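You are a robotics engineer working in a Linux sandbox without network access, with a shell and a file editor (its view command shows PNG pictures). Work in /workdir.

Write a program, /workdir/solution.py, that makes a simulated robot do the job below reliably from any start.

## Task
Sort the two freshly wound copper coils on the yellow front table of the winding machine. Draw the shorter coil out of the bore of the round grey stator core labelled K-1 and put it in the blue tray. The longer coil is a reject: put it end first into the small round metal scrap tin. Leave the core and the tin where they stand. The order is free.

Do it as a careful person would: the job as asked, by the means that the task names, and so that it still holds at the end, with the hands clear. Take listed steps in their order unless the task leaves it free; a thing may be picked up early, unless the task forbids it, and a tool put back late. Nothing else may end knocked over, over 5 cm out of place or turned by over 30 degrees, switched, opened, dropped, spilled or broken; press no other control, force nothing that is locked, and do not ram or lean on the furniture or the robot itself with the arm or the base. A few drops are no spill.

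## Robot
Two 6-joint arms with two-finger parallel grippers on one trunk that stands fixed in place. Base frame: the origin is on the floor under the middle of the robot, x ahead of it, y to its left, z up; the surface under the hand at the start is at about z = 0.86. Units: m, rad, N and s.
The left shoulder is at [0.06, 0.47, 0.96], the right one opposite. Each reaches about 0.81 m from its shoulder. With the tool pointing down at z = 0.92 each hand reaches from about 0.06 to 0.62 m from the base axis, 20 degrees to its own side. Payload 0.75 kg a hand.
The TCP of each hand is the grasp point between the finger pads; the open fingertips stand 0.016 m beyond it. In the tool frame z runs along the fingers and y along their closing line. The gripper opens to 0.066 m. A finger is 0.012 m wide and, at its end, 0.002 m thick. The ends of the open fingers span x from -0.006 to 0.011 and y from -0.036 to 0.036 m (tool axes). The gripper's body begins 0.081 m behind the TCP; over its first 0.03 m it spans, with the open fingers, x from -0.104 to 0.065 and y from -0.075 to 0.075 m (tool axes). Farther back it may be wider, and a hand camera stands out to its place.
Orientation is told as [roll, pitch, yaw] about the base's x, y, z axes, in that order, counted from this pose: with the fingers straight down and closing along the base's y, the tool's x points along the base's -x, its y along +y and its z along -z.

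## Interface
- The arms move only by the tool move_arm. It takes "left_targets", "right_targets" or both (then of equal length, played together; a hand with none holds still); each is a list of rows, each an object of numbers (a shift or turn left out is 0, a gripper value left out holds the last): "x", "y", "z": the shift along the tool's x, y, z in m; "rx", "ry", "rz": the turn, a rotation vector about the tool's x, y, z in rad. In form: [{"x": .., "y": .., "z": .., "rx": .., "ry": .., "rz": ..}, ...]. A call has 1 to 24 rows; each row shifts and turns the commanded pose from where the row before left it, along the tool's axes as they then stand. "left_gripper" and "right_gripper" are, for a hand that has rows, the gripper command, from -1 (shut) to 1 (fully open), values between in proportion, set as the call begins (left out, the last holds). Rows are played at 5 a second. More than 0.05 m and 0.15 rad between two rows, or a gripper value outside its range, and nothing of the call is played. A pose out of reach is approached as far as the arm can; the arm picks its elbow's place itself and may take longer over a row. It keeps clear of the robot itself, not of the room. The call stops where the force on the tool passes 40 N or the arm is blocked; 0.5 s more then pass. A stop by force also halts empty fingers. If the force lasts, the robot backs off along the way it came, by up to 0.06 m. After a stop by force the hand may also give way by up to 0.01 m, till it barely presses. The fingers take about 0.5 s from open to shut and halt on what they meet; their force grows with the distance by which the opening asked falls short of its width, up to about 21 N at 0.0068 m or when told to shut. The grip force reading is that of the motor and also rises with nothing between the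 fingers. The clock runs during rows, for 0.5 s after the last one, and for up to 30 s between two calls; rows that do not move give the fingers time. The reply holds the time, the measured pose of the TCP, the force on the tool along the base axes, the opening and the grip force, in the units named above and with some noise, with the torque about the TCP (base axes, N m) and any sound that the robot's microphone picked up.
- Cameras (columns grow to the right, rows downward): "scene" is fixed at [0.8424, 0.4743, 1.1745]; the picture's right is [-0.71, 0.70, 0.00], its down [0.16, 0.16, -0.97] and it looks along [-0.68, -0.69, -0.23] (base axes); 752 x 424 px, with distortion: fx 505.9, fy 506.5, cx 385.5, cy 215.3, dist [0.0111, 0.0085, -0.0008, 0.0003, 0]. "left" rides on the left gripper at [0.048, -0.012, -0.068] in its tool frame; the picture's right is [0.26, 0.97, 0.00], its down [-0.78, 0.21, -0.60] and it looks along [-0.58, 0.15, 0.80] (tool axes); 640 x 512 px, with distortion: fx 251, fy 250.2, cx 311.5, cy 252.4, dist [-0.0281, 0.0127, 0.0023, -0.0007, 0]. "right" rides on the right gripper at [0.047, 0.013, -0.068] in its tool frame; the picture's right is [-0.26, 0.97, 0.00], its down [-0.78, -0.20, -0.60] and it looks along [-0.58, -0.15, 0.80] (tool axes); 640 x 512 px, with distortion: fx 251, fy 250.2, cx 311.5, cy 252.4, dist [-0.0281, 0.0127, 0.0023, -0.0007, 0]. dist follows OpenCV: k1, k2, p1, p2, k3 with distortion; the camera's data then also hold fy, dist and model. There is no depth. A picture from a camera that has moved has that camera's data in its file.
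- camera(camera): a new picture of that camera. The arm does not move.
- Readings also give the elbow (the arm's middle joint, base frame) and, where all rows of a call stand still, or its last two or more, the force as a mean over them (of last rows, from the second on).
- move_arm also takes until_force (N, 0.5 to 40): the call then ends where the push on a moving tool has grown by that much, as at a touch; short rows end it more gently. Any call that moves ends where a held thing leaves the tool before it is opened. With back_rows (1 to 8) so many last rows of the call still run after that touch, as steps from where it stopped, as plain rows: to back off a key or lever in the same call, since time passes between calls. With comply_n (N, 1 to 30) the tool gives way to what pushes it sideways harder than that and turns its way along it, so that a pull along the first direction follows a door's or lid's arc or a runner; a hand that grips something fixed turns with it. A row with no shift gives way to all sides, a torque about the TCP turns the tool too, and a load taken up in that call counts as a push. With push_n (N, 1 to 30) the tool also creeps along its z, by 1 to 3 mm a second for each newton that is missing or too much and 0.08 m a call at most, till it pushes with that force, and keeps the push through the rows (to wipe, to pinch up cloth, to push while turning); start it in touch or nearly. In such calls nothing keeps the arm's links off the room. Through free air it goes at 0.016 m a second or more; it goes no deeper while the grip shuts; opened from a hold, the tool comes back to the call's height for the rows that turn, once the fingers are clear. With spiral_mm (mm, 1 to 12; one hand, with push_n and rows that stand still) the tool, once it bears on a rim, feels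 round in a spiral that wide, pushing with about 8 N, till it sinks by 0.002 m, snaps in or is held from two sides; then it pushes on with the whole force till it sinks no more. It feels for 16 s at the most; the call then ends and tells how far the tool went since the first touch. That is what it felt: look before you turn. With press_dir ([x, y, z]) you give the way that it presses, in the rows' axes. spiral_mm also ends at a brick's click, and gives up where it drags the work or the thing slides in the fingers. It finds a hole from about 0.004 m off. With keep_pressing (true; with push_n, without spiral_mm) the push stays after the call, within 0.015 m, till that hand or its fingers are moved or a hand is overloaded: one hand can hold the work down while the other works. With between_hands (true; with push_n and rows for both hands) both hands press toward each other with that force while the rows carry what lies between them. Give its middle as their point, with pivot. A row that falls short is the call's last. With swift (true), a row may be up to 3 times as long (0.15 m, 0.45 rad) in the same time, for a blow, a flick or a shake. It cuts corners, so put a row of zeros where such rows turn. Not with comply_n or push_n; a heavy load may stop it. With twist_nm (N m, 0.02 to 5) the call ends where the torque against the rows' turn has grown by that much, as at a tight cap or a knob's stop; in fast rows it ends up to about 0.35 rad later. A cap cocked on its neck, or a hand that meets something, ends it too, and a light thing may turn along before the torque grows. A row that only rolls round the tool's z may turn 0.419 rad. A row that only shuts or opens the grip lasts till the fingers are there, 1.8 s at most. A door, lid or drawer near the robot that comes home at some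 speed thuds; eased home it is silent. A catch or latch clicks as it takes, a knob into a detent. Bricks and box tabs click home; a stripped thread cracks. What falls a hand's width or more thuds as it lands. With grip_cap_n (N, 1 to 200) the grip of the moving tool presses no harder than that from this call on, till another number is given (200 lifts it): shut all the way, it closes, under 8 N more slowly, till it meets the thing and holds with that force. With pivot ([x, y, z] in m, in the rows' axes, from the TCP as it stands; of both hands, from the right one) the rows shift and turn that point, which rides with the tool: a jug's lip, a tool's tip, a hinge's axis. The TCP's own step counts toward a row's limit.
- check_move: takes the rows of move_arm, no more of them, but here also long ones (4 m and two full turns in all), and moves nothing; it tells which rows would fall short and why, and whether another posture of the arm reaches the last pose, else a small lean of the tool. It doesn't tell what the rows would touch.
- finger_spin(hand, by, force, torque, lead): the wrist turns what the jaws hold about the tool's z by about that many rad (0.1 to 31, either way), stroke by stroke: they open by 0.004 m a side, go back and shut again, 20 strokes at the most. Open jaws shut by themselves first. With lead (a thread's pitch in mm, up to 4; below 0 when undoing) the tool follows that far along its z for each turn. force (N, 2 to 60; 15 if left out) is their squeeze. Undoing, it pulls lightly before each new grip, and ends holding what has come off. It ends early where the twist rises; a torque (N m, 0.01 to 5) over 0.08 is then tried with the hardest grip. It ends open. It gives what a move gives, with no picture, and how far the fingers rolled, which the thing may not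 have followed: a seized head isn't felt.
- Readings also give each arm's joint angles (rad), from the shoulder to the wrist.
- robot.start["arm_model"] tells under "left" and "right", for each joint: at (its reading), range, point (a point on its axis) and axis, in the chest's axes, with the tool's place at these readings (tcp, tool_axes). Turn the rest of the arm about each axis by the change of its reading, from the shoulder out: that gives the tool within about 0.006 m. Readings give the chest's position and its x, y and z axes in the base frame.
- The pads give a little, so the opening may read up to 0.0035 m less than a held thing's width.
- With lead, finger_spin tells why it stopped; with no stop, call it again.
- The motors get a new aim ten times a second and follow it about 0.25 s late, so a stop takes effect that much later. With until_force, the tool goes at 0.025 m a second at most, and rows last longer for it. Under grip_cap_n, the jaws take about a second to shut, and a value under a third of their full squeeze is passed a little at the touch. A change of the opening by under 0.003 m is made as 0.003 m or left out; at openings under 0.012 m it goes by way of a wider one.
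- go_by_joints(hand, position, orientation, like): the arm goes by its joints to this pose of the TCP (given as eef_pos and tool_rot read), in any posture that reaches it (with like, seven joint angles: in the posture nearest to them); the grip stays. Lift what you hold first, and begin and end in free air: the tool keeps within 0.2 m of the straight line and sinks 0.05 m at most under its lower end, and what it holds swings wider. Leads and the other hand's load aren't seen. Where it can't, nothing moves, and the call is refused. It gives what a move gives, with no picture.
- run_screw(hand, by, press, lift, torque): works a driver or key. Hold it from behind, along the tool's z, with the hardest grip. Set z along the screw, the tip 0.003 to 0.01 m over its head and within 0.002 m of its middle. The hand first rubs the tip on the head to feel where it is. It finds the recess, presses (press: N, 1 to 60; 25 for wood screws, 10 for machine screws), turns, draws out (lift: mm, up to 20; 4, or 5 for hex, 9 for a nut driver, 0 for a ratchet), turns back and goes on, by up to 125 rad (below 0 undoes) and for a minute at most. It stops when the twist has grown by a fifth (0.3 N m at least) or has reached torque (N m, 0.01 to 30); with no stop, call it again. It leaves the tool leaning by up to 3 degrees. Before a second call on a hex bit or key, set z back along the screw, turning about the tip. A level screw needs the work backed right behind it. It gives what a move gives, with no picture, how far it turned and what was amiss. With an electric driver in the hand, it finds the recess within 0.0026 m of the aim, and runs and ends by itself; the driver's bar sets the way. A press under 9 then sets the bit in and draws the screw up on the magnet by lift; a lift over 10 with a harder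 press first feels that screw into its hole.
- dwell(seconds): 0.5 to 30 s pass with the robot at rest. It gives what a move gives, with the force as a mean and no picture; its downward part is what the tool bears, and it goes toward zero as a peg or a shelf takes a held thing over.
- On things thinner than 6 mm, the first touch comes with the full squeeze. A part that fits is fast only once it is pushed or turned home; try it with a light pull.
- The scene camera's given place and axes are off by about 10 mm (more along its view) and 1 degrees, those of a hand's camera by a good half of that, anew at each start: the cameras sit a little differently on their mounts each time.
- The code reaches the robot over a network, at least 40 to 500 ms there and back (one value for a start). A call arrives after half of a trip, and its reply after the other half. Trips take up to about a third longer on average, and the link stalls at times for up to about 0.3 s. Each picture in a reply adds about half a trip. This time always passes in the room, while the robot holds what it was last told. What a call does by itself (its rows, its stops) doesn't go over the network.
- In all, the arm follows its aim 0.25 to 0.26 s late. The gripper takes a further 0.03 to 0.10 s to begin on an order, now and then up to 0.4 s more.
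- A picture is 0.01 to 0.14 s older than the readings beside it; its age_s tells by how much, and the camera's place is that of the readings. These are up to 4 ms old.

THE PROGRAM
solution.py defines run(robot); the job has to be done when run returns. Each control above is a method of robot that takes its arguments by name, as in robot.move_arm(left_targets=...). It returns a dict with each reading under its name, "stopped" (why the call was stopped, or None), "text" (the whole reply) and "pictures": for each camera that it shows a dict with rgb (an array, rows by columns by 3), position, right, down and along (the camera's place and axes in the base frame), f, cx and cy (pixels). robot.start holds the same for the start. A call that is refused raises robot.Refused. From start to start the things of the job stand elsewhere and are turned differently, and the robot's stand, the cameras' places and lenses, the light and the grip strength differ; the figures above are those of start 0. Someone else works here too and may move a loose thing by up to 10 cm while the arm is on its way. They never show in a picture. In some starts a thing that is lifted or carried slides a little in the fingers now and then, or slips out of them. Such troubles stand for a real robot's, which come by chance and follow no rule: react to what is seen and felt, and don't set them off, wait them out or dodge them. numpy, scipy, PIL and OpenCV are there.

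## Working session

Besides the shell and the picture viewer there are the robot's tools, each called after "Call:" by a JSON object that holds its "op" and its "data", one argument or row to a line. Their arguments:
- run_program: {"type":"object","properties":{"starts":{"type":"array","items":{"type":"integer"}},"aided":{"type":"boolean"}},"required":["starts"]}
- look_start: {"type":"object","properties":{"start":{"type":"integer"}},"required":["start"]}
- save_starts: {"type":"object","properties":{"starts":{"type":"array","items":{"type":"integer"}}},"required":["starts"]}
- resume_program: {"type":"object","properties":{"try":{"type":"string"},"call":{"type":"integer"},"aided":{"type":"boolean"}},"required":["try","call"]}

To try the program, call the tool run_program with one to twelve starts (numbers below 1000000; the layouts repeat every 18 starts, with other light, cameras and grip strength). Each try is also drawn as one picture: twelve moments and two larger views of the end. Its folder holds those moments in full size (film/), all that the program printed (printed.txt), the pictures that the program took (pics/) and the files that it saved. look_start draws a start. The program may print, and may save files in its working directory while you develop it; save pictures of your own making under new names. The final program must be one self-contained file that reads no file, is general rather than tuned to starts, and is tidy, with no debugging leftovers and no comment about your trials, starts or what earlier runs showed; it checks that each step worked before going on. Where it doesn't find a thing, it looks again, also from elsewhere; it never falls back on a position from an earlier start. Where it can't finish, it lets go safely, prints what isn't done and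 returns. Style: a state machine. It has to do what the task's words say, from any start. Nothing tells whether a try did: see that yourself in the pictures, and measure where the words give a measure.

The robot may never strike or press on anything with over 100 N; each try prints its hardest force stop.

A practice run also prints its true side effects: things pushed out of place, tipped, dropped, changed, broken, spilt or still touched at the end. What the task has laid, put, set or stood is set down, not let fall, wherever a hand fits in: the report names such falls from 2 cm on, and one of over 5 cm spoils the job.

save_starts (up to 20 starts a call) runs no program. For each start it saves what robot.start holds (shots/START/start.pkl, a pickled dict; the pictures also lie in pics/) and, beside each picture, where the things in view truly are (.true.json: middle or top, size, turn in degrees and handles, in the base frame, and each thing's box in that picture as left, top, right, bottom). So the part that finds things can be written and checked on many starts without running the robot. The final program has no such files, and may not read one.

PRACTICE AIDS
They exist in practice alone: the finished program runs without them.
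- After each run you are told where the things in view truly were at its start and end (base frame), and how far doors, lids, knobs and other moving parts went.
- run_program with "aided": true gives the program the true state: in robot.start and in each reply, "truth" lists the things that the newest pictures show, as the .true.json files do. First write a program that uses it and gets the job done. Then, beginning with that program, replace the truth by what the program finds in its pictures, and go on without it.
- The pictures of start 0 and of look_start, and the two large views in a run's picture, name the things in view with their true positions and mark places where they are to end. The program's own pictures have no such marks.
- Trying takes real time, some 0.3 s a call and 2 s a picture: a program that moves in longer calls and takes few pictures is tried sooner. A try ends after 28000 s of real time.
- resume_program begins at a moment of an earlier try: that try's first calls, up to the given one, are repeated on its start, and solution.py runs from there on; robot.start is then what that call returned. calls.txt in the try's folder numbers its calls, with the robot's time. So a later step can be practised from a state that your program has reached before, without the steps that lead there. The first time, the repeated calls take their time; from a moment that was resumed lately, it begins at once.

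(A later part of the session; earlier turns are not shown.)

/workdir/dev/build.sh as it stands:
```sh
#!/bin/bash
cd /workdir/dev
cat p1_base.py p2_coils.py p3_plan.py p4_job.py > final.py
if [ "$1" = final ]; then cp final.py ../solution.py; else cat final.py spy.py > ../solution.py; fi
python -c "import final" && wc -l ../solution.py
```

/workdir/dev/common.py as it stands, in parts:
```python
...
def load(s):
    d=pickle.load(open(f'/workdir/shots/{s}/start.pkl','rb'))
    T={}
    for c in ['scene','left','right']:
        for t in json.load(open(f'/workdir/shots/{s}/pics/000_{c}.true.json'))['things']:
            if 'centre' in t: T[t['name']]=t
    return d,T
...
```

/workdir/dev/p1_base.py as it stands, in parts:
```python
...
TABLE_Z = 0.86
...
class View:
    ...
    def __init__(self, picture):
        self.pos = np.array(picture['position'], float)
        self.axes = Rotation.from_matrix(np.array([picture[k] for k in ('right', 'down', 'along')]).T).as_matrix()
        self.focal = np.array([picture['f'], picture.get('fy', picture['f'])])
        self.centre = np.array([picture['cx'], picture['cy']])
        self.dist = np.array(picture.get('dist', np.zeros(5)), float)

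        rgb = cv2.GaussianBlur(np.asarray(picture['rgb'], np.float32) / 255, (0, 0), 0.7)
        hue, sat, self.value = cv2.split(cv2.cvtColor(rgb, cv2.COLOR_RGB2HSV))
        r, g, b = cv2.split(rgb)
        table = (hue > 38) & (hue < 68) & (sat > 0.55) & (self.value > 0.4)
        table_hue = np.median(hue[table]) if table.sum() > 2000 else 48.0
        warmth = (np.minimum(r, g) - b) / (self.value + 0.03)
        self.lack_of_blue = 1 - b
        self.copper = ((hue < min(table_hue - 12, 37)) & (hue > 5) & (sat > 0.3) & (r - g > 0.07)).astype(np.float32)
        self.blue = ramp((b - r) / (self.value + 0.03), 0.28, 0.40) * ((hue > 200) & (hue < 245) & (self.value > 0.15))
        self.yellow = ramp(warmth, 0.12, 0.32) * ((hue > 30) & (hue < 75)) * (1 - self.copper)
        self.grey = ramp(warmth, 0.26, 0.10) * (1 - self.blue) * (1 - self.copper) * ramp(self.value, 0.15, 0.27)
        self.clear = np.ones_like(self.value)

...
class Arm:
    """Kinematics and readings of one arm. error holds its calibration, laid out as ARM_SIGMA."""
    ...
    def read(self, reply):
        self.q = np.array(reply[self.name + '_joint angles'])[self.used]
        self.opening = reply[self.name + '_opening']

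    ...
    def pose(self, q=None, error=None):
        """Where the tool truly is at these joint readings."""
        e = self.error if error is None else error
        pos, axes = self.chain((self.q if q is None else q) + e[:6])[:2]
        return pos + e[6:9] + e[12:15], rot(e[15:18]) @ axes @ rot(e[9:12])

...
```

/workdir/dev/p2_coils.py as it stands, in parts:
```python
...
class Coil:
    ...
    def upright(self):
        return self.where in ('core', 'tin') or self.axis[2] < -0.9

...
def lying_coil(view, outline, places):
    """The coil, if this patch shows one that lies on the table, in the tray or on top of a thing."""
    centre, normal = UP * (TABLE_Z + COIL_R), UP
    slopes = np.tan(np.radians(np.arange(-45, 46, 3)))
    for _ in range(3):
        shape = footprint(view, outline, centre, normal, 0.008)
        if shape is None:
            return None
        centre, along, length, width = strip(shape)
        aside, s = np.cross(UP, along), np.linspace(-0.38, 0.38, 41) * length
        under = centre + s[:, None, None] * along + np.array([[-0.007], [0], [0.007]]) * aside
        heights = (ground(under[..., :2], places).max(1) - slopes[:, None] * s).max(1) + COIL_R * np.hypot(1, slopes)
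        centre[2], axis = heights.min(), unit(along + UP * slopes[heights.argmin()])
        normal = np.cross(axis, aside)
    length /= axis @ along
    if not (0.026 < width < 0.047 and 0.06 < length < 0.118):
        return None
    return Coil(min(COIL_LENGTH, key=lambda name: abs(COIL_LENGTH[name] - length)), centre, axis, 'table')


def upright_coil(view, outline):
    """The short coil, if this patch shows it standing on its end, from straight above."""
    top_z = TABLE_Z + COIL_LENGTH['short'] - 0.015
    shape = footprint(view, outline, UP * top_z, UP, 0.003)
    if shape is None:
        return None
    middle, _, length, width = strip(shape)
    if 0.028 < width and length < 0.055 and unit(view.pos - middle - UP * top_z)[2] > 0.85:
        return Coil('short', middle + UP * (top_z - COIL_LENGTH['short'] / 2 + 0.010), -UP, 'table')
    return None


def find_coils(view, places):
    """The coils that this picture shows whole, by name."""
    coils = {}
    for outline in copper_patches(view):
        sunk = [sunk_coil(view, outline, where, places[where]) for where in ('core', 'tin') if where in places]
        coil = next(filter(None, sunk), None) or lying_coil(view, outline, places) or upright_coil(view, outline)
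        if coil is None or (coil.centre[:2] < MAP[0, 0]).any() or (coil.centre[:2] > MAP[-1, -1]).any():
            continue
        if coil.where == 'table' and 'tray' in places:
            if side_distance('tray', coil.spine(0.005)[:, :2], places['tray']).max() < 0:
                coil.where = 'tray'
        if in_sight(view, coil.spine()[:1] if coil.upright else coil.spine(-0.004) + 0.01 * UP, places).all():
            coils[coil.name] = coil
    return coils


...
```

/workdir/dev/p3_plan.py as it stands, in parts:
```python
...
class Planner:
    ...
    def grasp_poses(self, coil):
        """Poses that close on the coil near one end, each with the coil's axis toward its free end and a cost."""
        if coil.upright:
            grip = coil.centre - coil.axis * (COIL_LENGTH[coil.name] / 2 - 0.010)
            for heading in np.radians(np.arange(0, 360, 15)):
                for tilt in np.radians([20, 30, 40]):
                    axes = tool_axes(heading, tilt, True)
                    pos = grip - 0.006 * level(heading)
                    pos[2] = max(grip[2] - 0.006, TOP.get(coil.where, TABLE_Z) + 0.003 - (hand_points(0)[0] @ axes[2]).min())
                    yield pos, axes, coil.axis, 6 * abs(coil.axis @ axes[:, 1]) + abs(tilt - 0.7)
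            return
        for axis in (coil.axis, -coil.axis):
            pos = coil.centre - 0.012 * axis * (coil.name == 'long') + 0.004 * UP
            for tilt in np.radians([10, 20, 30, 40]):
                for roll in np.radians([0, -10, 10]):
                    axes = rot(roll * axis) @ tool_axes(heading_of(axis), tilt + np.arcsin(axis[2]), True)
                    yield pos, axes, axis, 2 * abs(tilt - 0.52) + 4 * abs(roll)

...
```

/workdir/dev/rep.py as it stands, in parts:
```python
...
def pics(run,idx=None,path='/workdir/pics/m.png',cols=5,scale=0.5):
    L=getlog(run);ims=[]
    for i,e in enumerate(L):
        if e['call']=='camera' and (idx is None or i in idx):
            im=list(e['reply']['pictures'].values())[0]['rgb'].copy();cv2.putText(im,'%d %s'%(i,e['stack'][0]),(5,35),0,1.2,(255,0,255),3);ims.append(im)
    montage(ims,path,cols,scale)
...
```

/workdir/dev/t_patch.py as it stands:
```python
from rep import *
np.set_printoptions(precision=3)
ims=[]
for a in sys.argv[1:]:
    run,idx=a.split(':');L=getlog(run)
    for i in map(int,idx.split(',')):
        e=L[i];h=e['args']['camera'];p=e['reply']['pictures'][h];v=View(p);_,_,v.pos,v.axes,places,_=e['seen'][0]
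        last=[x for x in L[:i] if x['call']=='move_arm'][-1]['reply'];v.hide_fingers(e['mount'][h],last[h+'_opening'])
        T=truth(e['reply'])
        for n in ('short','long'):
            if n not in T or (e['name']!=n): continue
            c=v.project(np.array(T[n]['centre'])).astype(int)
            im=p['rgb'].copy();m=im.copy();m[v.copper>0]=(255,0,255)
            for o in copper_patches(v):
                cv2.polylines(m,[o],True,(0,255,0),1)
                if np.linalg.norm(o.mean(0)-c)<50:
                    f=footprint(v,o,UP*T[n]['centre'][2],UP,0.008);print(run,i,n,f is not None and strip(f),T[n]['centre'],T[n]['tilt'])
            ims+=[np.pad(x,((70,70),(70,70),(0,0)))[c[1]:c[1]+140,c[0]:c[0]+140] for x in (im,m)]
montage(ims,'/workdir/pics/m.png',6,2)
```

View /workdir/pics/m.png

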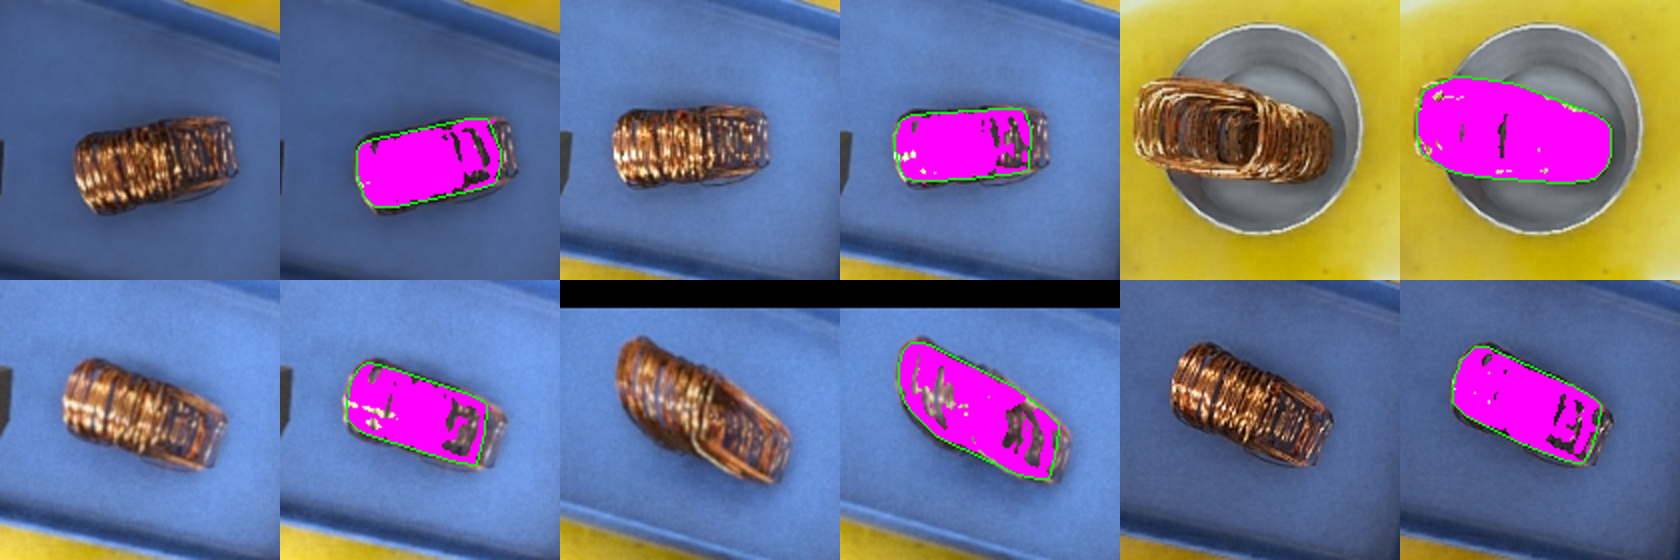

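```bash
cd /workdir/dev; python - <<'EOF'
s=open('p1_base.py').read()
s=s.replace("""        self.copper = ((hue < min(table_hue - 12, 37)) & (hue > 5) & (sat > 0.3) & (r - g > 0.07)).astype(np.float32)
""","""        orange = (hue < min(table_hue - 12, 37)) & (sat > 0.3) & (r - g > 0.07)
        wire_on_blue = ((hue < 15) | (hue > 280)) & (sat > 0.17) & (r - g > 0.04)
        self.copper = (orange | wire_on_blue).astype(np.float32)
""")
open('p1_base.py','w').write(s)
s=open('p2_coils.py').read()
a=s.index("def upright_coil");b=s.index("def find_coils")
s=s[:a]+s[b:]
s=s.replace(" or upright_coil(view, outline)","")
s=s.replace(" or self.axis[2] < -0.9","")
s=s.replace("0.026 < width < 0.047 and 0.06 < length < 0.118","0.024 < width < 0.047 and 0.054 < length < 0.118")
open('p2_coils.py','w').write(s)
s=open('p3_plan.py').read()
s=s.replace("TOP.get(coil.where, TABLE_Z)","TOP[coil.where]")
open('p3_plan.py','w').write(s)
EOF
./build.sh; python t_patch.py 005_start1:29,34 006_start0:35,68,42,45 006_start2:35,69,40 006_start3:29,34 | sed 's/np.float64//g; s/array//g'
```

```text
1213 ../solution.py
005_start1 29 short (([0.513, 0.087, 0.   ]), ([ 0.423, -0.906,  0.   ]), (0.06509154199778647), (0.030500575401700536)) [0.521, 0.094, 0.882] 90
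005_start1 34 long (([ 0.383, -0.184,  0.   ]), ([1.   , 0.009, 0.   ]), (0.09267309754864611), (0.032463564060030425)) [0.39, -0.179, 0.876] 90
006_start0 35 short (([0.512, 0.052, 0.   ]), ([ 0.292, -0.956,  0.   ]), (0.061658834595203854), (0.030484329608410576)) [0.515, 0.046, 0.882] 90
006_start0 68 long (([ 0.408, -0.132,  0.   ]), ([0.358, 0.934, 0.   ]), (0.08039204954332374), (0.03887362063155447)) [0.403, -0.143, 0.898] 151
006_start0 42 long (([ 0.389, -0.225,  0.   ]), ([1.   , 0.009, 0.   ]), (0.0925343866759003), (0.03305873523357672)) [0.39, -0.229, 0.876] 90
006_start0 45 long (([ 0.391, -0.226,  0.   ]), ([0.999, 0.035, 0.   ]), (0.09833736865474474), (0.0333454123442935)) [0.39, -0.229, 0.876] 90
006_start2 35 short (([0.515, 0.147, 0.   ]), ([0.07 , 0.998, 0.   ]), (0.06423172412728057), (0.0303039388254171)) [0.513, 0.146, 0.882] 90
006_start2 69 short (([0.516, 0.146, 0.   ]), ([0.131, 0.991, 0.   ]), (0.07305860199158112), (0.030217193462859726)) [0.513, 0.146, 0.882] 90
006_start2 40 long (([ 0.386, -0.131,  0.   ]), ([1.   , 0.017, 0.   ]), (0.09429897258714737), (0.03256006885796947)) [0.39, -0.129, 0.876] 90
006_start3 29 short (([0.473, 0.101, 0.   ]), ([0.182, 0.983, 0.   ]), (0.06497076388295289), (0.030851161485938194)) [0.469, 0.094, 0.882] 90
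006_start3 34 long (([ 0.344, -0.175,  0.   ]), ([1.   , 0.017, 0.   ]), (0.09292656728023907), (0.03180288675586759)) [0.34, -0.179, 0.876] 90
```

Call:
{"op": "run_program", "data": {
  "starts": [4,5,6,7,8,9],
  "aided": true
}}

```text
start 4: the program ran to its end; ended at 157 s after 56 calls; force stops 0; side effects: none; picture: runs/007_start4/film.png
truly, at the start (base frame, m): short copper coil middle [0.367, 0.07, 0.892], turned -90.0 degrees; coil tray top [0.52, 0.1, 0.863], turned -92.0 degrees; tall copper coil middle [0.39, -0.179, 0.876], turned -90.0 degrees; scrap tin middle [0.517, -0.117, 0.887], turned 51.0 degrees; bare stator core middle [0.37, 0.07, 0.88], turned -90.0 degrees; coil tray middle [0.52, 0.1, 0.874], turned -90.0 degrees; start button middle [0.562, -0.335, 0.925], slid to -0.0 (shut 0.0, open 0.005); index button middle [0.562, -0.41, 0.925], slid to -0.0 (shut 0.0, open 0.005); station dial middle [0.622, -0.332, 0.926], turned to 0.0 degrees (shut 0.0, open 150.0); turns dial middle [0.622, -0.407, 0.926], turned to 60.0 degrees (shut 0.0, open 120.0); reset button middle [0.562, -0.485, 0.925], slid to -0.0 (shut 0.0, open 0.005)
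truly, at the end (base frame, m): short copper coil middle [0.521, 0.095, 0.882], turned 21.0 degrees; coil tray top [0.52, 0.1, 0.863], turned -92.0 degrees; tall copper coil middle [0.521, -0.113, 0.899], turned 167.0 degrees; scrap tin middle [0.517, -0.117, 0.887], turned 51.0 degrees; bare stator core middle [0.37, 0.07, 0.88], turned -90.0 degrees; start button middle [0.562, -0.335, 0.925], slid to -0.0 (shut 0.0, open 0.005); index button middle [0.562, -0.41, 0.925], slid to -0.0 (shut 0.0, open 0.005); reset button middle [0.562, -0.485, 0.925], slid to -0.0 (shut 0.0, open 0.005); station dial middle [0.622, -0.332, 0.926], turned to 0.0 degrees (shut 0.0, open 150.0); coil tray middle [0.52, 0.1, 0.874], turned -90.0 degrees; turns dial middle [0.622, -0.407, 0.926], turned to 60.0 degrees (shut 0.0, open 120.0); air valve middle [0.294, -0.44, 0.675], turned to 90.0 degrees (shut 0.0, open 90.0); sponge middle [0.63, 0.3, 0.876]; forms switch middle [0.622, -0.482, 0.926], turned to 0.0 degrees (shut 0.0, open 90.0)
truly, parts that move: start button slides from 0 (shut) to 5 (open) mm: -0 at the start, -0 to -0 on the way, -0 at the end; index button slides from 0 (shut) to 5 (open) mm: -0 at the start, -0 to -0 on the way, -0 at the end; station dial turns from 0 (shut) to 150 (open) degrees: 0 at the start, 0 to 0 on the way, 0 at the end; turns dial turns from 0 (shut) to 120 (open) degrees: 60 at the start, 60 to 60 on the way, 60 at the end; reset button slides from 0 (shut) to 5 (open) mm: -0 at the start, -0 to -0 on the way, -0 at the end; forms switch turns from 0 (shut) to 90 (open) degrees: 0 at the start, 0 to 0 on the way, 0 at the end; clamps switch turns from 0 (shut) to 90 (open) degrees: 0 at the start, 0 to 0 on the way, 0 at the end; air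 valve turns from 0 (shut) to 90 (open) degrees: 90 at the start, 90 to 90 on the way, 90 at the end

start 5: the program ran to its end; ended at 164 s after 50 calls; force stops 0; side effects: none; picture: runs/007_start5/film.png
truly, at the start (base frame, m): short copper coil middle [0.317, 0.07, 0.892], turned -90.0 degrees; coil tray top [0.47, 0.1, 0.863], turned -92.0 degrees; tall copper coil middle [0.34, -0.179, 0.876], turned -90.0 degrees; scrap tin middle [0.259, -0.064, 0.887], turned -5.0 degrees; bare stator core middle [0.32, 0.07, 0.88], turned -90.0 degrees; coil tray middle [0.47, 0.1, 0.874], turned -90.0 degrees; start button middle [0.512, -0.335, 0.925], slid to -0.0 (shut 0.0, open 0.005); station dial middle [0.572, -0.332, 0.926], turned to 0.0 degrees (shut 0.0, open 150.0); index button middle [0.512, -0.41, 0.925], slid to -0.0 (shut 0.0, open 0.005); turns dial middle [0.572, -0.407, 0.926], turned to 60.0 degrees (shut 0.0, open 120.0); reset button middle [0.512, -0.485, 0.925], slid to -0.0 (shut 0.0, open 0.005); sponge middle [0.58, 0.3, 0.876]; forms switch middle [0.572, -0.482, 0.926], turned to 0.0 degrees (shut 0.0, open 90.0)
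truly, at the end (base frame, m): short copper coil middle [0.466, 0.089, 0.882], turned -19.0 degrees; coil tray top [0.47, 0.1, 0.863], turned -92.0 degrees; tall copper coil middle [0.263, -0.061, 0.899], turned 162.0 degrees; scrap tin middle [0.259, -0.065, 0.887], turned -5.0 degrees; start button middle [0.512, -0.335, 0.925], slid to -0.0 (shut 0.0, open 0.005); index button middle [0.512, -0.41, 0.925], slid to -0.0 (shut 0.0, open 0.005); bare stator core middle [0.32, 0.07, 0.88], turned -90.0 degrees; reset button middle [0.512, -0.485, 0.925], slid to -0.0 (shut 0.0, open 0.005); station dial middle [0.572, -0.332, 0.926], turned to 0.0 degrees (shut 0.0, open 150.0); turns dial middle [0.572, -0.407, 0.926], turned to 60.0 degrees (shut 0.0, open 120.0); coil tray middle [0.47, 0.1, 0.874], turned -90.0 degrees; forms switch middle [0.572, -0.482, 0.926], turned to 0.0 degrees (shut 0.0, open 90.0); sponge middle [0.58, 0.3, 0.876]; emergency stop middle [0.51, -0.615, 0.949], slid to 0.0 (shut 0.0, open 0.009); clamps switch middle [0.572, -0.557, 0.926], turned to 0.0 degrees (shut 0.0, open 90.0)
truly, parts that move: start button slides from 0 (shut) to 5 (open) mm: -0 at the start, -0 to -0 on the way, -0 at the end; station dial turns from 0 (shut) to 150 (open) degrees: 0 at the start, 0 to 0 on the way, 0 at the end; index button slides from 0 (shut) to 5 (open) mm: -0 at the start, -0 to -0 on the way, -0 at the end; turns dial turns from 0 (shut) to 120 (open) degrees: 60 at the start, 60 to 60 on the way, 60 at the end; reset button slides from 0 (shut) to 5 (open) mm: -0 at the start, -0 to -0 on the way, -0 at the end; forms switch turns from 0 (shut) to 90 (open) degrees: 0 at the start, 0 to 0 on the way, 0 at the end; emergency stop slides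 from 0 (shut) to 9 (open) mm: 0 at the start, 0 to 0 on the way, 0 at the end; clamps switch turns from 0 (shut) to 90 (open) degrees: 0 at the start, 0 to 0 on the way, 0 at the end

start 6: the program ran to its end; ended at 153 s after 56 calls; force stops 0; side effects: none; picture: runs/007_start6/film.png
truly, at the start (base frame, m): short copper coil middle [0.417, 0.12, 0.892], turned -90.0 degrees; coil tray top [0.572, 0.17, 0.863], turned -91.0 degrees; tall copper coil middle [0.44, -0.129, 0.876], turned -90.0 degrees; scrap tin middle [0.424, -0.007, 0.887], turned -94.0 degrees; bare stator core middle [0.42, 0.12, 0.88], turned -90.0 degrees; coil tray middle [0.572, 0.17, 0.874], turned -89.0 degrees; start button middle [0.612, -0.285, 0.925], slid to -0.0 (shut 0.0, open 0.005)
truly, at the end (base frame, m): short copper coil middle [0.573, 0.164, 0.882], turned 20.0 degrees; coil tray top [0.572, 0.17, 0.863], turned -91.0 degrees; tall copper coil middle [0.424, -0.003, 0.898], turned 168.0 degrees; scrap tin middle [0.424, -0.008, 0.887], turned -94.0 degrees; bare stator core middle [0.42, 0.12, 0.88], turned -90.0 degrees; air valve middle [0.344, -0.39, 0.675], turned to 90.0 degrees (shut 0.0, open 90.0); coil tray middle [0.572, 0.17, 0.874], turned -89.0 degrees
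truly, parts that move: start button slides from 0 (shut) to 5 (open) mm: -0 at the start, -0 to -0 on the way, -0 at the end; index button slides from 0 (shut) to 5 (open) mm: -0 at the start, -0 to -0 on the way, -0 at the end; reset button slides from 0 (shut) to 5 (open) mm: -0 at the start, -0 to -0 on the way, -0 at the end; air valve turns from 0 (shut) to 90 (open) degrees: 90 at the start, 90 to 90 on the way, 90 at the end; station dial turns from 0 (shut) to 150 (open) degrees: 0 at the start, 0 to 0 on the way, 0 at the end; turns dial turns from 0 (shut) to 120 (open) degrees: 60 at the start, 60 to 60 on the way, 60 at the end; forms switch turns from 0 (shut) to 90 (open) degrees: 0 at the start, 0 to 0 on the way, 0 at the end

start 7: the program ran to its end; ended at 376 s after 120 calls; force stops 0; side effects: none; picture: runs/007_start7/film.png
truly, at the start (base frame, m): short copper coil middle [0.417, 0.02, 0.892], turned -90.0 degrees; coil tray top [0.566, 0.077, 0.863], turned -91.0 degrees; tall copper coil middle [0.44, -0.229, 0.876], turned -90.0 degrees; scrap tin middle [0.539, -0.149, 0.887], turned -93.0 degrees; bare stator core middle [0.42, 0.02, 0.88], turned -90.0 degrees; coil tray middle [0.566, 0.077, 0.874], turned -89.0 degrees; start button middle [0.612, -0.385, 0.925], slid to -0.0 (shut 0.0, open 0.005)
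truly, at the end (base frame, m): short copper coil middle [0.554, 0.097, 0.887], turned 19.0 degrees; coil tray top [0.566, 0.077, 0.863], turned -91.0 degrees; tall copper coil middle [0.54, -0.145, 0.898], turned 168.0 degrees; scrap tin middle [0.539, -0.149, 0.887], turned -93.0 degrees; bare stator core middle [0.42, 0.02, 0.88], turned -90.0 degrees; start button middle [0.612, -0.385, 0.925], slid to -0.0 (shut 0.0, open 0.005)
truly, parts that move: start button slides from 0 (shut) to 5 (open) mm: -0 at the start, -0 to -0 on the way, -0 at the end; station dial turns from 0 (shut) to 150 (open) degrees: 0 at the start, 0 to 0 on the way, 0 at the end; turns dial turns from 0 (shut) to 120 (open) degrees: 60 at the start, 60 to 60 on the way, 60 at the end; forms switch turns from 0 (shut) to 90 (open) degrees: 0 at the start, 0 to 0 on the way, 0 at the end
lift: stopped in row 10 (left hand): the held thing left the tool; the commanded pose is now the measured one
approach: the hand does not get over the short coil

start 8: the program ran to its end; ended at 139 s after 51 calls; force stops 0; side effects: none; picture: runs/007_start8/film.png
truly, at the start (base frame, m): short copper coil middle [0.417, 0.07, 0.892], turned -90.0 degrees; coil tray top [0.572, 0.067, 0.863], turned 98.0 degrees; tall copper coil middle [0.44, -0.179, 0.876], turned -90.0 degrees; scrap tin middle [0.556, -0.11, 0.887], turned -82.0 degrees; bare stator core middle [0.42, 0.07, 0.88], turned -90.0 degrees; coil tray middle [0.572, 0.067, 0.874], turned 100.0 degrees; start button middle [0.612, -0.335, 0.925], slid to -0.0 (shut 0.0, open 0.005); index button middle [0.612, -0.41, 0.925], slid to -0.0 (shut 0.0, open 0.005); station dial middle [0.672, -0.332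, 0.926], turned to 0.0 degrees (shut 0.0, open 150.0)
truly, at the end (base frame, m): short copper coil middle [0.575, 0.061, 0.882], turned 22.0 degrees; coil tray top [0.572, 0.067, 0.863], turned 98.0 degrees; tall copper coil middle [0.556, -0.106, 0.898], turned 176.0 degrees; scrap tin middle [0.556, -0.111, 0.887], turned -81.0 degrees; bare stator core middle [0.42, 0.07, 0.88], turned -90.0 degrees; start button middle [0.612, -0.335, 0.925], slid to -0.0 (shut 0.0, open 0.005); index button middle [0.612, -0.41, 0.925], slid to -0.0 (shut 0.0, open 0.005); reset button middle [0.612, -0.485, 0.925], slid to -0.0 (shut 0.0, open 0.005); air valve middle [0.344, -0.44, 0.675], turned to 90.0 degrees (shut 0.0, open 90.0)
truly, parts that move: start button slides from 0 (shut) to 5 (open) mm: -0 at the start, -0 to -0 on the way, -0 at the end; index button slides from 0 (shut) to 5 (open) mm: -0 at the start, -0 to -0 on the way, -0 at the end; station dial turns from 0 (shut) to 150 (open) degrees: 0 at the start, 0 to 0 on the way, 0 at the end; reset button slides from 0 (shut) to 5 (open) mm: -0 at the start, -0 to -0 on the way, -0 at the end; air valve turns from 0 (shut) to 90 (open) degrees: 90 at the start, 90 to 90 on the way, 90 at the end; turns dial turns from 0 (shut) to 120 (open) degrees: 60 at the start, 60 to 60 on the way, 60 at the end; forms switch turns from 0 (shut) to 90 (open) degrees: 0 at the start, 0 to 0 on the way, 0 at the end; clamps switch turns from 0 (shut) to 90 (open) degrees: 0 at the start, 0 to 0 on the way, 0 at the end

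start 9: the program ran to its end; ended at 153 s after 54 calls; force stops 0; side effects: none; picture: runs/007_start9/film.png
truly, at the start (base frame, m): short copper coil middle [0.367, 0.07, 0.892], turned -90.0 degrees; coil tray top [0.517, 0.163, 0.863], turned 89.0 degrees; tall copper coil middle [0.39, -0.179, 0.876], turned -90.0 degrees; scrap tin middle [0.494, -0.005, 0.887], turned 103.0 degrees; bare stator core middle [0.37, 0.07, 0.88], turned -90.0 degrees; coil tray middle [0.517, 0.163, 0.874], turned 91.0 degrees; start button middle [0.562, -0.335, 0.925], slid to -0.0 (shut 0.0, open 0.005)
truly, at the end (base frame, m): short copper coil middle [0.514, 0.156, 0.882], turned 18.0 degrees; coil tray top [0.517, 0.163, 0.863], turned 89.0 degrees; tall copper coil middle [0.489, -0.002, 0.898], turned -130.0 degrees; scrap tin middle [0.494, -0.004, 0.887], turned 104.0 degrees; bare stator core middle [0.37, 0.07, 0.88], turned -90.0 degrees; coil tray middle [0.517, 0.163, 0.874], turned 91.0 degrees; air valve middle [0.294, -0.44, 0.675], turned to 90.0 degrees (shut 0.0, open 90.0); sponge middle [0.63, 0.3, 0.876]
truly, parts that move: start button slides from 0 (shut) to 5 (open) mm: -0 at the start, -0 to -0 on the way, -0 at the end; index button slides from 0 (shut) to 5 (open) mm: -0 at the start, -0 to -0 on the way, -0 at the end; station dial turns from 0 (shut) to 150 (open) degrees: 0 at the start, 0 to 0 on the way, 0 at the end; turns dial turns from 0 (shut) to 120 (open) degrees: 60 at the start, 60 to 60 on the way, 60 at the end; air valve turns from 0 (shut) to 90 (open) degrees: 90 at the start, 90 to 90 on the way, 90 at the end
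```

```bash
cd /workdir/dev; python rep.py 007_start7 12 200 | sed -e 's/straight\/follow//; s/close_in\///; s/ F \[[^]]*\]//' | awk '$1<66 || $1>92' | grep -v "grip/call\|park" | cut -c1-150
```

```text
12 approach/straight l 5 p [397.3  23.  950.8] o 66.1  
13 approach/look/picture l   SEE core[-4.3  1.1] tin[-5.8  0.4] short:core[-5.   1.3 -2.2]-2/-76
14 grasp/ l 6 p [397.6  22.1 915.5] o 66.1   c [-3.6 -3.1 27.6] ang -25 -90.0 15
15 grasp/look/picture l   SEE core[-3.9  1.4] short:core[-4.4  1.6 -2.3]-3/-77
18 lift/ l 10 p [391.5  23.7 981.1] o 0.0 stopped in row 10 (left hand): the held thing left the tool; the commanded pose is now the measured one  c [
19 recover/let_go/rise l 3 p [392.   22.8 993.4] o 0.0  
20 recover/let_go/grip l 4 p [392.2  22.9 996.2] o 66.1  
21 search/look_from/travel l 14 p [ 238.   323.2 1081.1] o 66.1  
22 search/look_from/travel r 10 p [ 380.2 -147.4 1046.3] o 66.1  
23 search/look_from/look r   SEE core[-4.5 -0.2] tin[-7.3 -1.6] tray[-3.1 -0.9] short:core[-2.  -2.4 -7.6]125/-79
24 approach/travel r 6 p [ 417.6 -234.7  957.5] o 66.1  
25 approach/look/picture r   SEE tin[-6.5 -0.8] long:table[-8.6  0.4  2. ]0/0
26 approach/straight r 5 p [ 420.2 -230.6  912. ] o 66.1  
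27 approach/straight r 2 p [ 419.9 -227.7  915. ] o 66.1  
28 approach/look/picture r   SEE long:table[-7.2  0.1  2. ]0/0
29 grasp/ r 6 p [ 418.2 -227.2  877.3] o 66.1   c [12.6  2.8  8.7] ang 60 -90.0 90
30 grasp/ r 2 p [ 419.2 -229.5  876.5] o 66.1   c [12.2  0.6  7.4] ang 61 -90.0 90
31 grasp/ r 2 p [ 422.  -228.4  883.8] o 66.1   c [ 6.   1.5 12.5] ang 60 -90.0 90
32 grasp/look/picture r   SEE long:table[-7.9  0.7  2. ]2/0
35 lift/ r 10 p [ 422.6 -228.5  949.8] o 36.0   c [ 5.6  2.4 12.2] ang 59 47.0 91
36 lift/look/picture r   SEE tin[-6.4 -0.8] held [ 4.9 -0.  10.5] 60
37 carry/travel r 15 p [ 484.8 -188.5  975. ] o 36.0   c [ 8.2 -1.6 14. ] ang 58 -137.0 115
38 carry/travel r 15 p [ 534.8 -149.9 1002.8] o 36.0   c [ 4.6 -3.9 14.3] ang 41 -180.0 172
39 carry/look/picture r   SEE tin[-5.5  0.2] held [ 4.   0.  14.4] 59
40 carry/straight r 2 p [ 528.  -147.9  992.6] o 36.0   c [ 6.1  0.2 15.2] ang 41 -180.0 172
41 carry/straight r 2 p [ 528.3 -147.9  992.7] o 36.0   c [ 5.7  0.1 14.4] ang 41 -179.0 172
42 carry/straight r 2 p [ 527.8 -148.1  999.2] o 36.0   c [ 5.1  0.2 14.4] ang 42 -179.0 172
43 carry/look/picture r   SEE tin[-5.7 -0.1] held [ 4.   0.  14.4] 59
44 set_down/ r 11 p [ 528.1 -148.3  928.5] o 36.0   c [ 7.1  0.3 14.1] ang 42 -179.0 172
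45 set_down/let_go/grip r 4 p [ 528.  -148.3  928.2] o 47.8  
46 set_down/let_go/rise r 7 p [ 528.1 -146.6  984.4] o 47.8  
47 set_down/let_go/grip r 4 p [ 528.4 -146.3  986.3] o 65.8  
48 inspect/look_from/travel r 16 p [ 515.8 -153.4 1005.3] o 65.8  
49 inspect/look_from/travel r 15 p [ 493.2 -147.6 1022.6] o 65.8  
50 inspect/look_from/look r   SEE tin[-6.3 -0.2] tray[-3.9  0. ] long:tin[-7.4 -0.6 -1.8]-89/-60
51 search/look_from/travel r 13 p [ 238.7 -319.5 1078.4] o 65.8  
52 search/look_from/travel l 12 p [ 382.9   62.5 1051.4] o 66.1  
53 search/look_from/look l   SEE core[-4.9 -0.3] tin[-7.  -0.3] short:core[-4.1  0.7 -7.9]-81/-86
54 approach/travel l 17 p [ 381.8   46.3 1007.7] o 66.1  
55 approach/travel l 17 p [389.9  32.9 991.4] o 66.1  
56 approach/travel l 16 p [414.3  29.2 990. ] o 66.1  
57 approach/look/picture l   SEE core[-5.6  0. ] short:core[-3.4  1.2 -7.8]-134/-83
58 approach/straight l 4 p [415.9  30.2 952. ] o 66.1  
59 approach/look/picture l   SEE core[-5.3  0.8] short:core[-2.3  1.7 -7.7]-155/-81
60 approach/travel l 19 p [405.   22.5 989.8] o 66.1  
61 approach/travel l 18 p [410.2  23.6 986.1] o 66.1  
62 approach/travel l 18 p [414.8  21.7 995.6] o 66.1  
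63 approach/look/picture l   SEE core[-7.1  1.2] tin[-7.1  2.6] tray[-8.7  2. ] short:core[-4.8  1.2 -7.9]-180/-85
64 approach/straight l 6 p [411.8  19.  951.7] o 66.1  
65 approach/look/picture l   SEE core[-7.2  1.2] tin[-6.4  2.4] short:core[-3.5  0.5 -7.5]167/-79
93 approach/straight l 5 p [411.2  25.8 951.9] o 66.1  
94 approach/look/picture l   SEE core[-9.   1.9] tin[-6.4  3.5] short:core[-6.1  2.4 -7.7]-164/-82
95 grasp/ l 7 p [409.9  24.1 916.3] o 66.1   c [-11.9   2.   15.3] ang 11 -96.0 51
96 grasp/look/picture l   SEE core[-9.1  1.8] short:core[-5.5  2.  -7.6]-175/-80
99 lift/ l 10 p [413.9  21.9 980.6] o 31.9   c [-10.7  -1.2  14. ] ang 10 -105.0 50
100 lift/look/picture l   SEE tin[-7.2  3.8] held [-12.9   0.   22.4] -50
101 carry/travel l 15 p [484.8  67.2 988.1] o 31.9   c [-5.6 -4.3 14.4] ang -80 -33.0 93
102 carry/travel l 14 p [547.3 103.5 967.8] o 31.9   c [-3.2  0.7 14.2] ang -13 20.0 127
103 carry/look/picture l   SEE tray[-7.2  0.6] held [-12.9   0.   22.4] -50
104 carry/straight l 4 p [550.4 101.5 931.6] o 31.9   c [-10.8  -2.9  15.2] ang -13 20.0 127
105 carry/look/picture l   SEE held [-12.9   0.   22.4] -50
106 carry/look_from/travel l 13 p [447.6  61.5 975.2] o 31.9   c [-11.1   1.3  13.6] ang -80 -39.0 93
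107 carry/look_from/travel l 12 p [ 380.5   59.1 1048.3] o 31.9   c [-8.3  0.6 11.8] ang 30 -90.0 58
108 carry/look_from/look l   SEE core[-7.4  2. ] tin[-7.7  3.8] long:tin[-10.4   4.6  -0.4]-70/-56 held [-12.9   0.   22.4] -50
109 carry/travel l 23 p [553.3  99.9 972.6] o 31.9   c [-4.4 -1.7 16.5] ang -20 20.0 119
110 carry/look/picture l   SEE tray[-5.6 -1. ] held [-9.5  0.  29.2] -20
111 carry/straight l 4 p [550.3 103.7 936.6] o 31.9   c [-13.2  -2.3  16.5] ang -1 20.0 129
112 carry/straight l 2 p [552.2 102.9 949. ] o 31.9   c [-13.   -2.   15.8] ang 1 20.0 130
113 carry/look/picture l   SEE tray[-5.6 -0.6] held [-9.5  0.  29.2] -20
114 set_down/ l 8 p [548.7 101.2 901.4] o 31.9   c [-11.3  -1.3  17.4] ang 0 20.0 130
115 set_down/let_go/grip l 4 p [548.7 101.2 901.4] o 47.8  
116 set_down/let_go/rise l 9 p [547.8  99.5 990.4] o 47.8  
117 set_down/let_go/grip l 4 p [548.   98.9 992.3] o 65.8  
118 inspect/look_from/travel l 24 p [ 520.7   76.3 1021.6] o 65.8  
119 inspect/look_from/look l   SEE core[-6.8  1. ] tin[-6.5  2.3] tray[-6.4  0.8] short:tray[-4.6 -2.5 -6. ]-66/0
```

View /workdir/runs/007_start7/film.png

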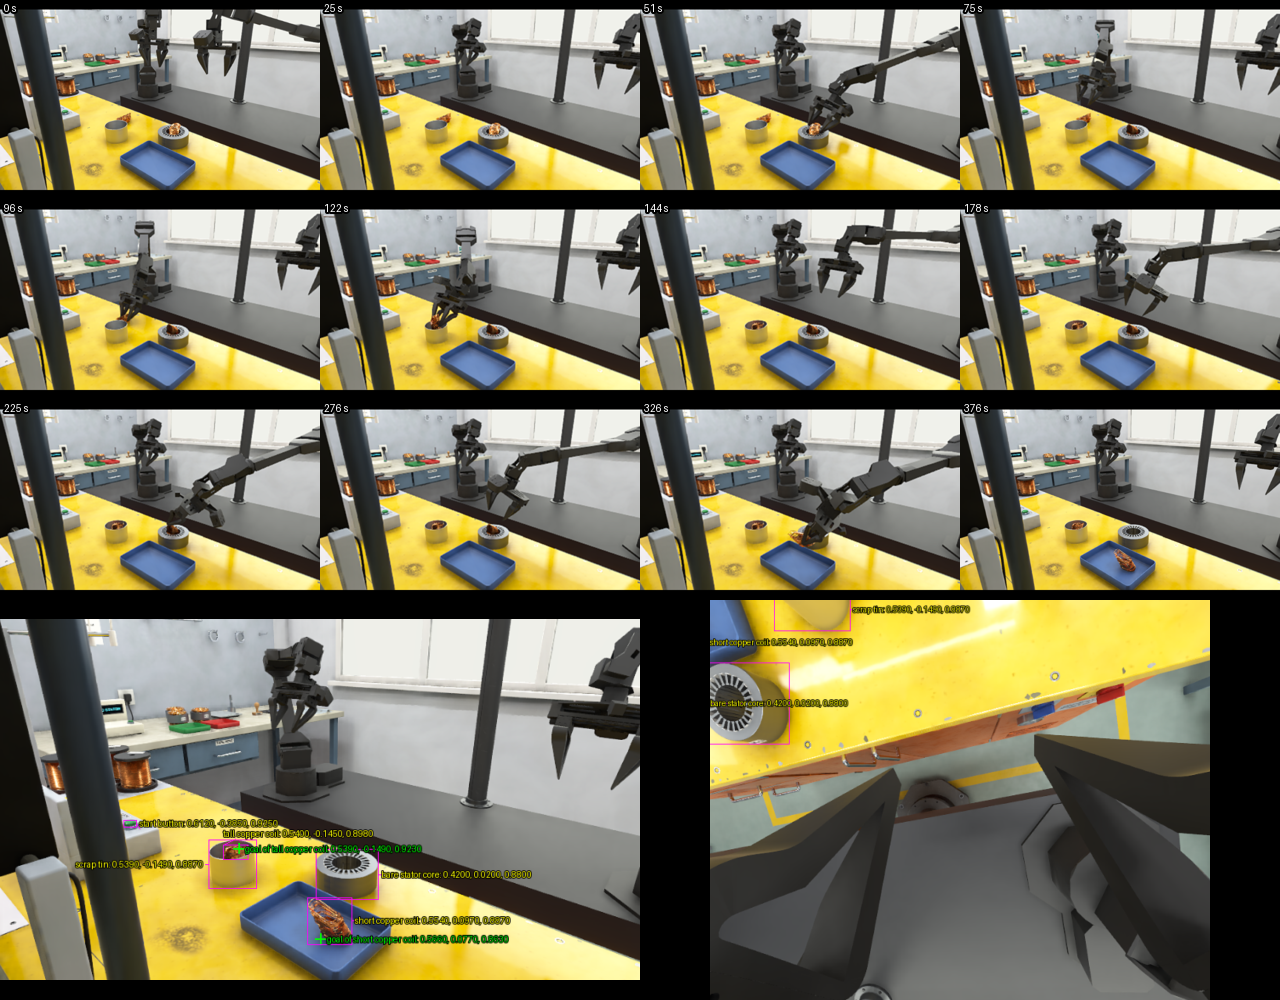

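```bash
cd /workdir/dev; sed -i 's/UP\*T\[n\]\[.centre.\]\[2\],UP,0.008)/UP*0.912,UP,0.003)/; s/T\[n\]\[.centre.\],T\[n\]\[.tilt.\])/places["core"][:2],T[n]["tilt"],T[n]["yaw"])/' t_patch.py;  python t_patch.py 007_start7:13,53,57,59,65,94 | sed 's/np.float64//g; s/array//g' | cut -c1-190; python - <<'EOF'
from rep import *
pics('007_start7',[96,98,100,103,105,108,110,113,119],'/workdir/pics/m2.png',5,0.5)
a=cv2.imread('/workdir/pics/m.png');b=cv2.imread('/workdir/pics/m2.png')
cv2.imwrite('/workdir/pics/m.png',np.vstack([a[:,:1600],b]))
EOF
```

```text
007_start7 13 short (([0.408, 0.022, 0.   ]), ([1.   , 0.026, 0.   ]), (0.04228876706010626), (0.03590464120593009)) [0.416 0.021] 15 -90.0
007_start7 53 short (([0.415, 0.022, 0.   ]), ([ 0.951, -0.309,  0.   ]), (0.04766655771376166), (0.03467075546728121)) [0.415 0.02 ] 51 -96.0
007_start7 57 short (([0.416, 0.023, 0.   ]), ([ 0.972, -0.233,  0.   ]), (0.03950261989215875), (0.034414587412949865)) [0.414 0.02 ] 51 -96.0
007_start7 59 short (([0.418, 0.023, 0.   ]), ([ 0.956, -0.292,  0.   ]), (0.03769135621150921), (0.03502942956643473)) [0.415 0.021] 51 -96.0
007_start7 65 short (([0.414, 0.02 , 0.   ]), ([ 0.999, -0.052,  0.   ]), (0.042993945572527725), (0.03452040341398547)) [0.413 0.021] 51 -96.0
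007_start7 94 short (([0.413, 0.024, 0.   ]), ([ 0.966, -0.259,  0.   ]), (0.04251010312627662), (0.0342398002922841)) [0.411 0.022] 51 -96.0
```

View /workdir/pics/m.png

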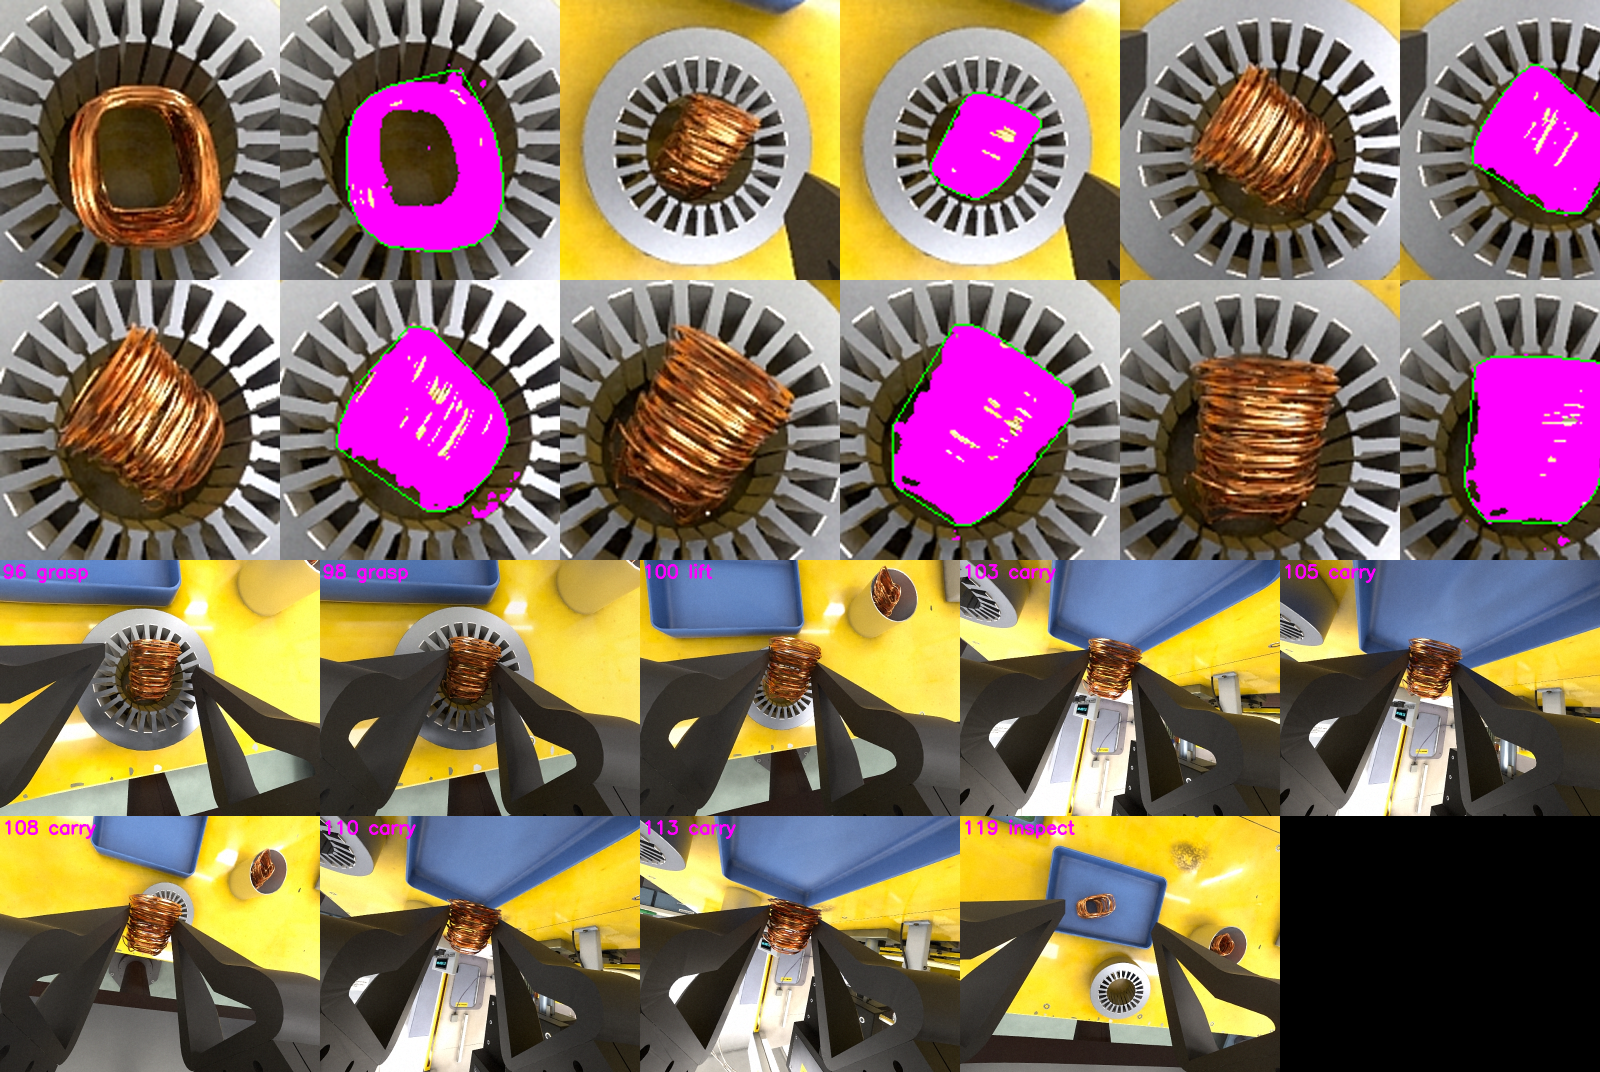

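```bash
cd /workdir/dev; cat > t_land.py <<'EOF'
from rep import *
def getl(f): return pickle.load(open(f,'rb'))
for f in sorted(sum([glob.glob(f'/workdir/runs/{r}/log.pkl') for r in sys.argv[1:]],[])):
    L=getl(f);st=dict(L[0]['reply']);st['pictures']={k:{**p,'rgb':cv2.imdecode(p['rgb'],1)} for k,p in st['pictures'].items()}
    arms={h:Arm(h,st) for h in ('left','right')};out=[];prev=None
    for e in L[1:]:
        if e['call']!='move_arm' or 'reply' not in e: prev=None;continue
        s=e['stack'][0]
        if s in('grasp','set_down') and e['stack'][1]=='straight':
            h,pos=e['plan'][:2];A=arms[h];A.read(e['reply']);A.error=e['error'][h]
            out.append(('' if prev==s else '| '+s[0]+e['name'][0])+' '+','.join('%.0f'%x for x in (A.pose()[0]-pos)*1e3));prev=s
        else: prev=None
    print(f.split('/')[3][4:],*out)
EOF
python t_land.py '005*' '006*' '007*'
```

```text
start1 | gs 1,1,-0 | ss -1,-0,-0 | gl -0,-1,1 | sl 1,1,4  -2,-0,-1  -1,1,-2  0,1,-3
start0 | gs -1,-0,0 | ss -2,1,-2  1,-1,1 | gl -2,-0,-2  1,0,-0 | sl -2,0,-1  0,1,-2
start2 | gs 1,1,-1 | ss 3,0,1  0,-1,-1 | gl -2,0,-1  -0,-0,0 | sl -1,-1,-0
start3 | gs 1,2,-1 | ss -1,-2,0 | gl -1,0,1 | gl 0,-1,-0 | sl 1,0,1
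start4 | gs -0,1,1 | ss -1,-0,2 | gl -1,0,-0 | sl 1,0,3
start5 | gs -2,0,0 | ss -1,-3,3 | gl -0,-1,0 | sl 1,-1,1
start6 | gs -1,1,1 | ss 1,1,3 | gl -2,1,-1 | sl -1,0,-1
start7 | gs -2,-1,-1 | gl -3,2,-5  -2,-0,-6  1,1,2 | sl -0,1,-2 | gs -1,-1,-0 | ss -2,-2,-2
start8 | gs -2,1,0 | ss -1,0,3 | gl 0,-2,-2 | sl 0,1,1
start9 | gs -1,1,1 | ss -0,-2,2 | gl -0,-2,-1 | sl 1,-2,0
```

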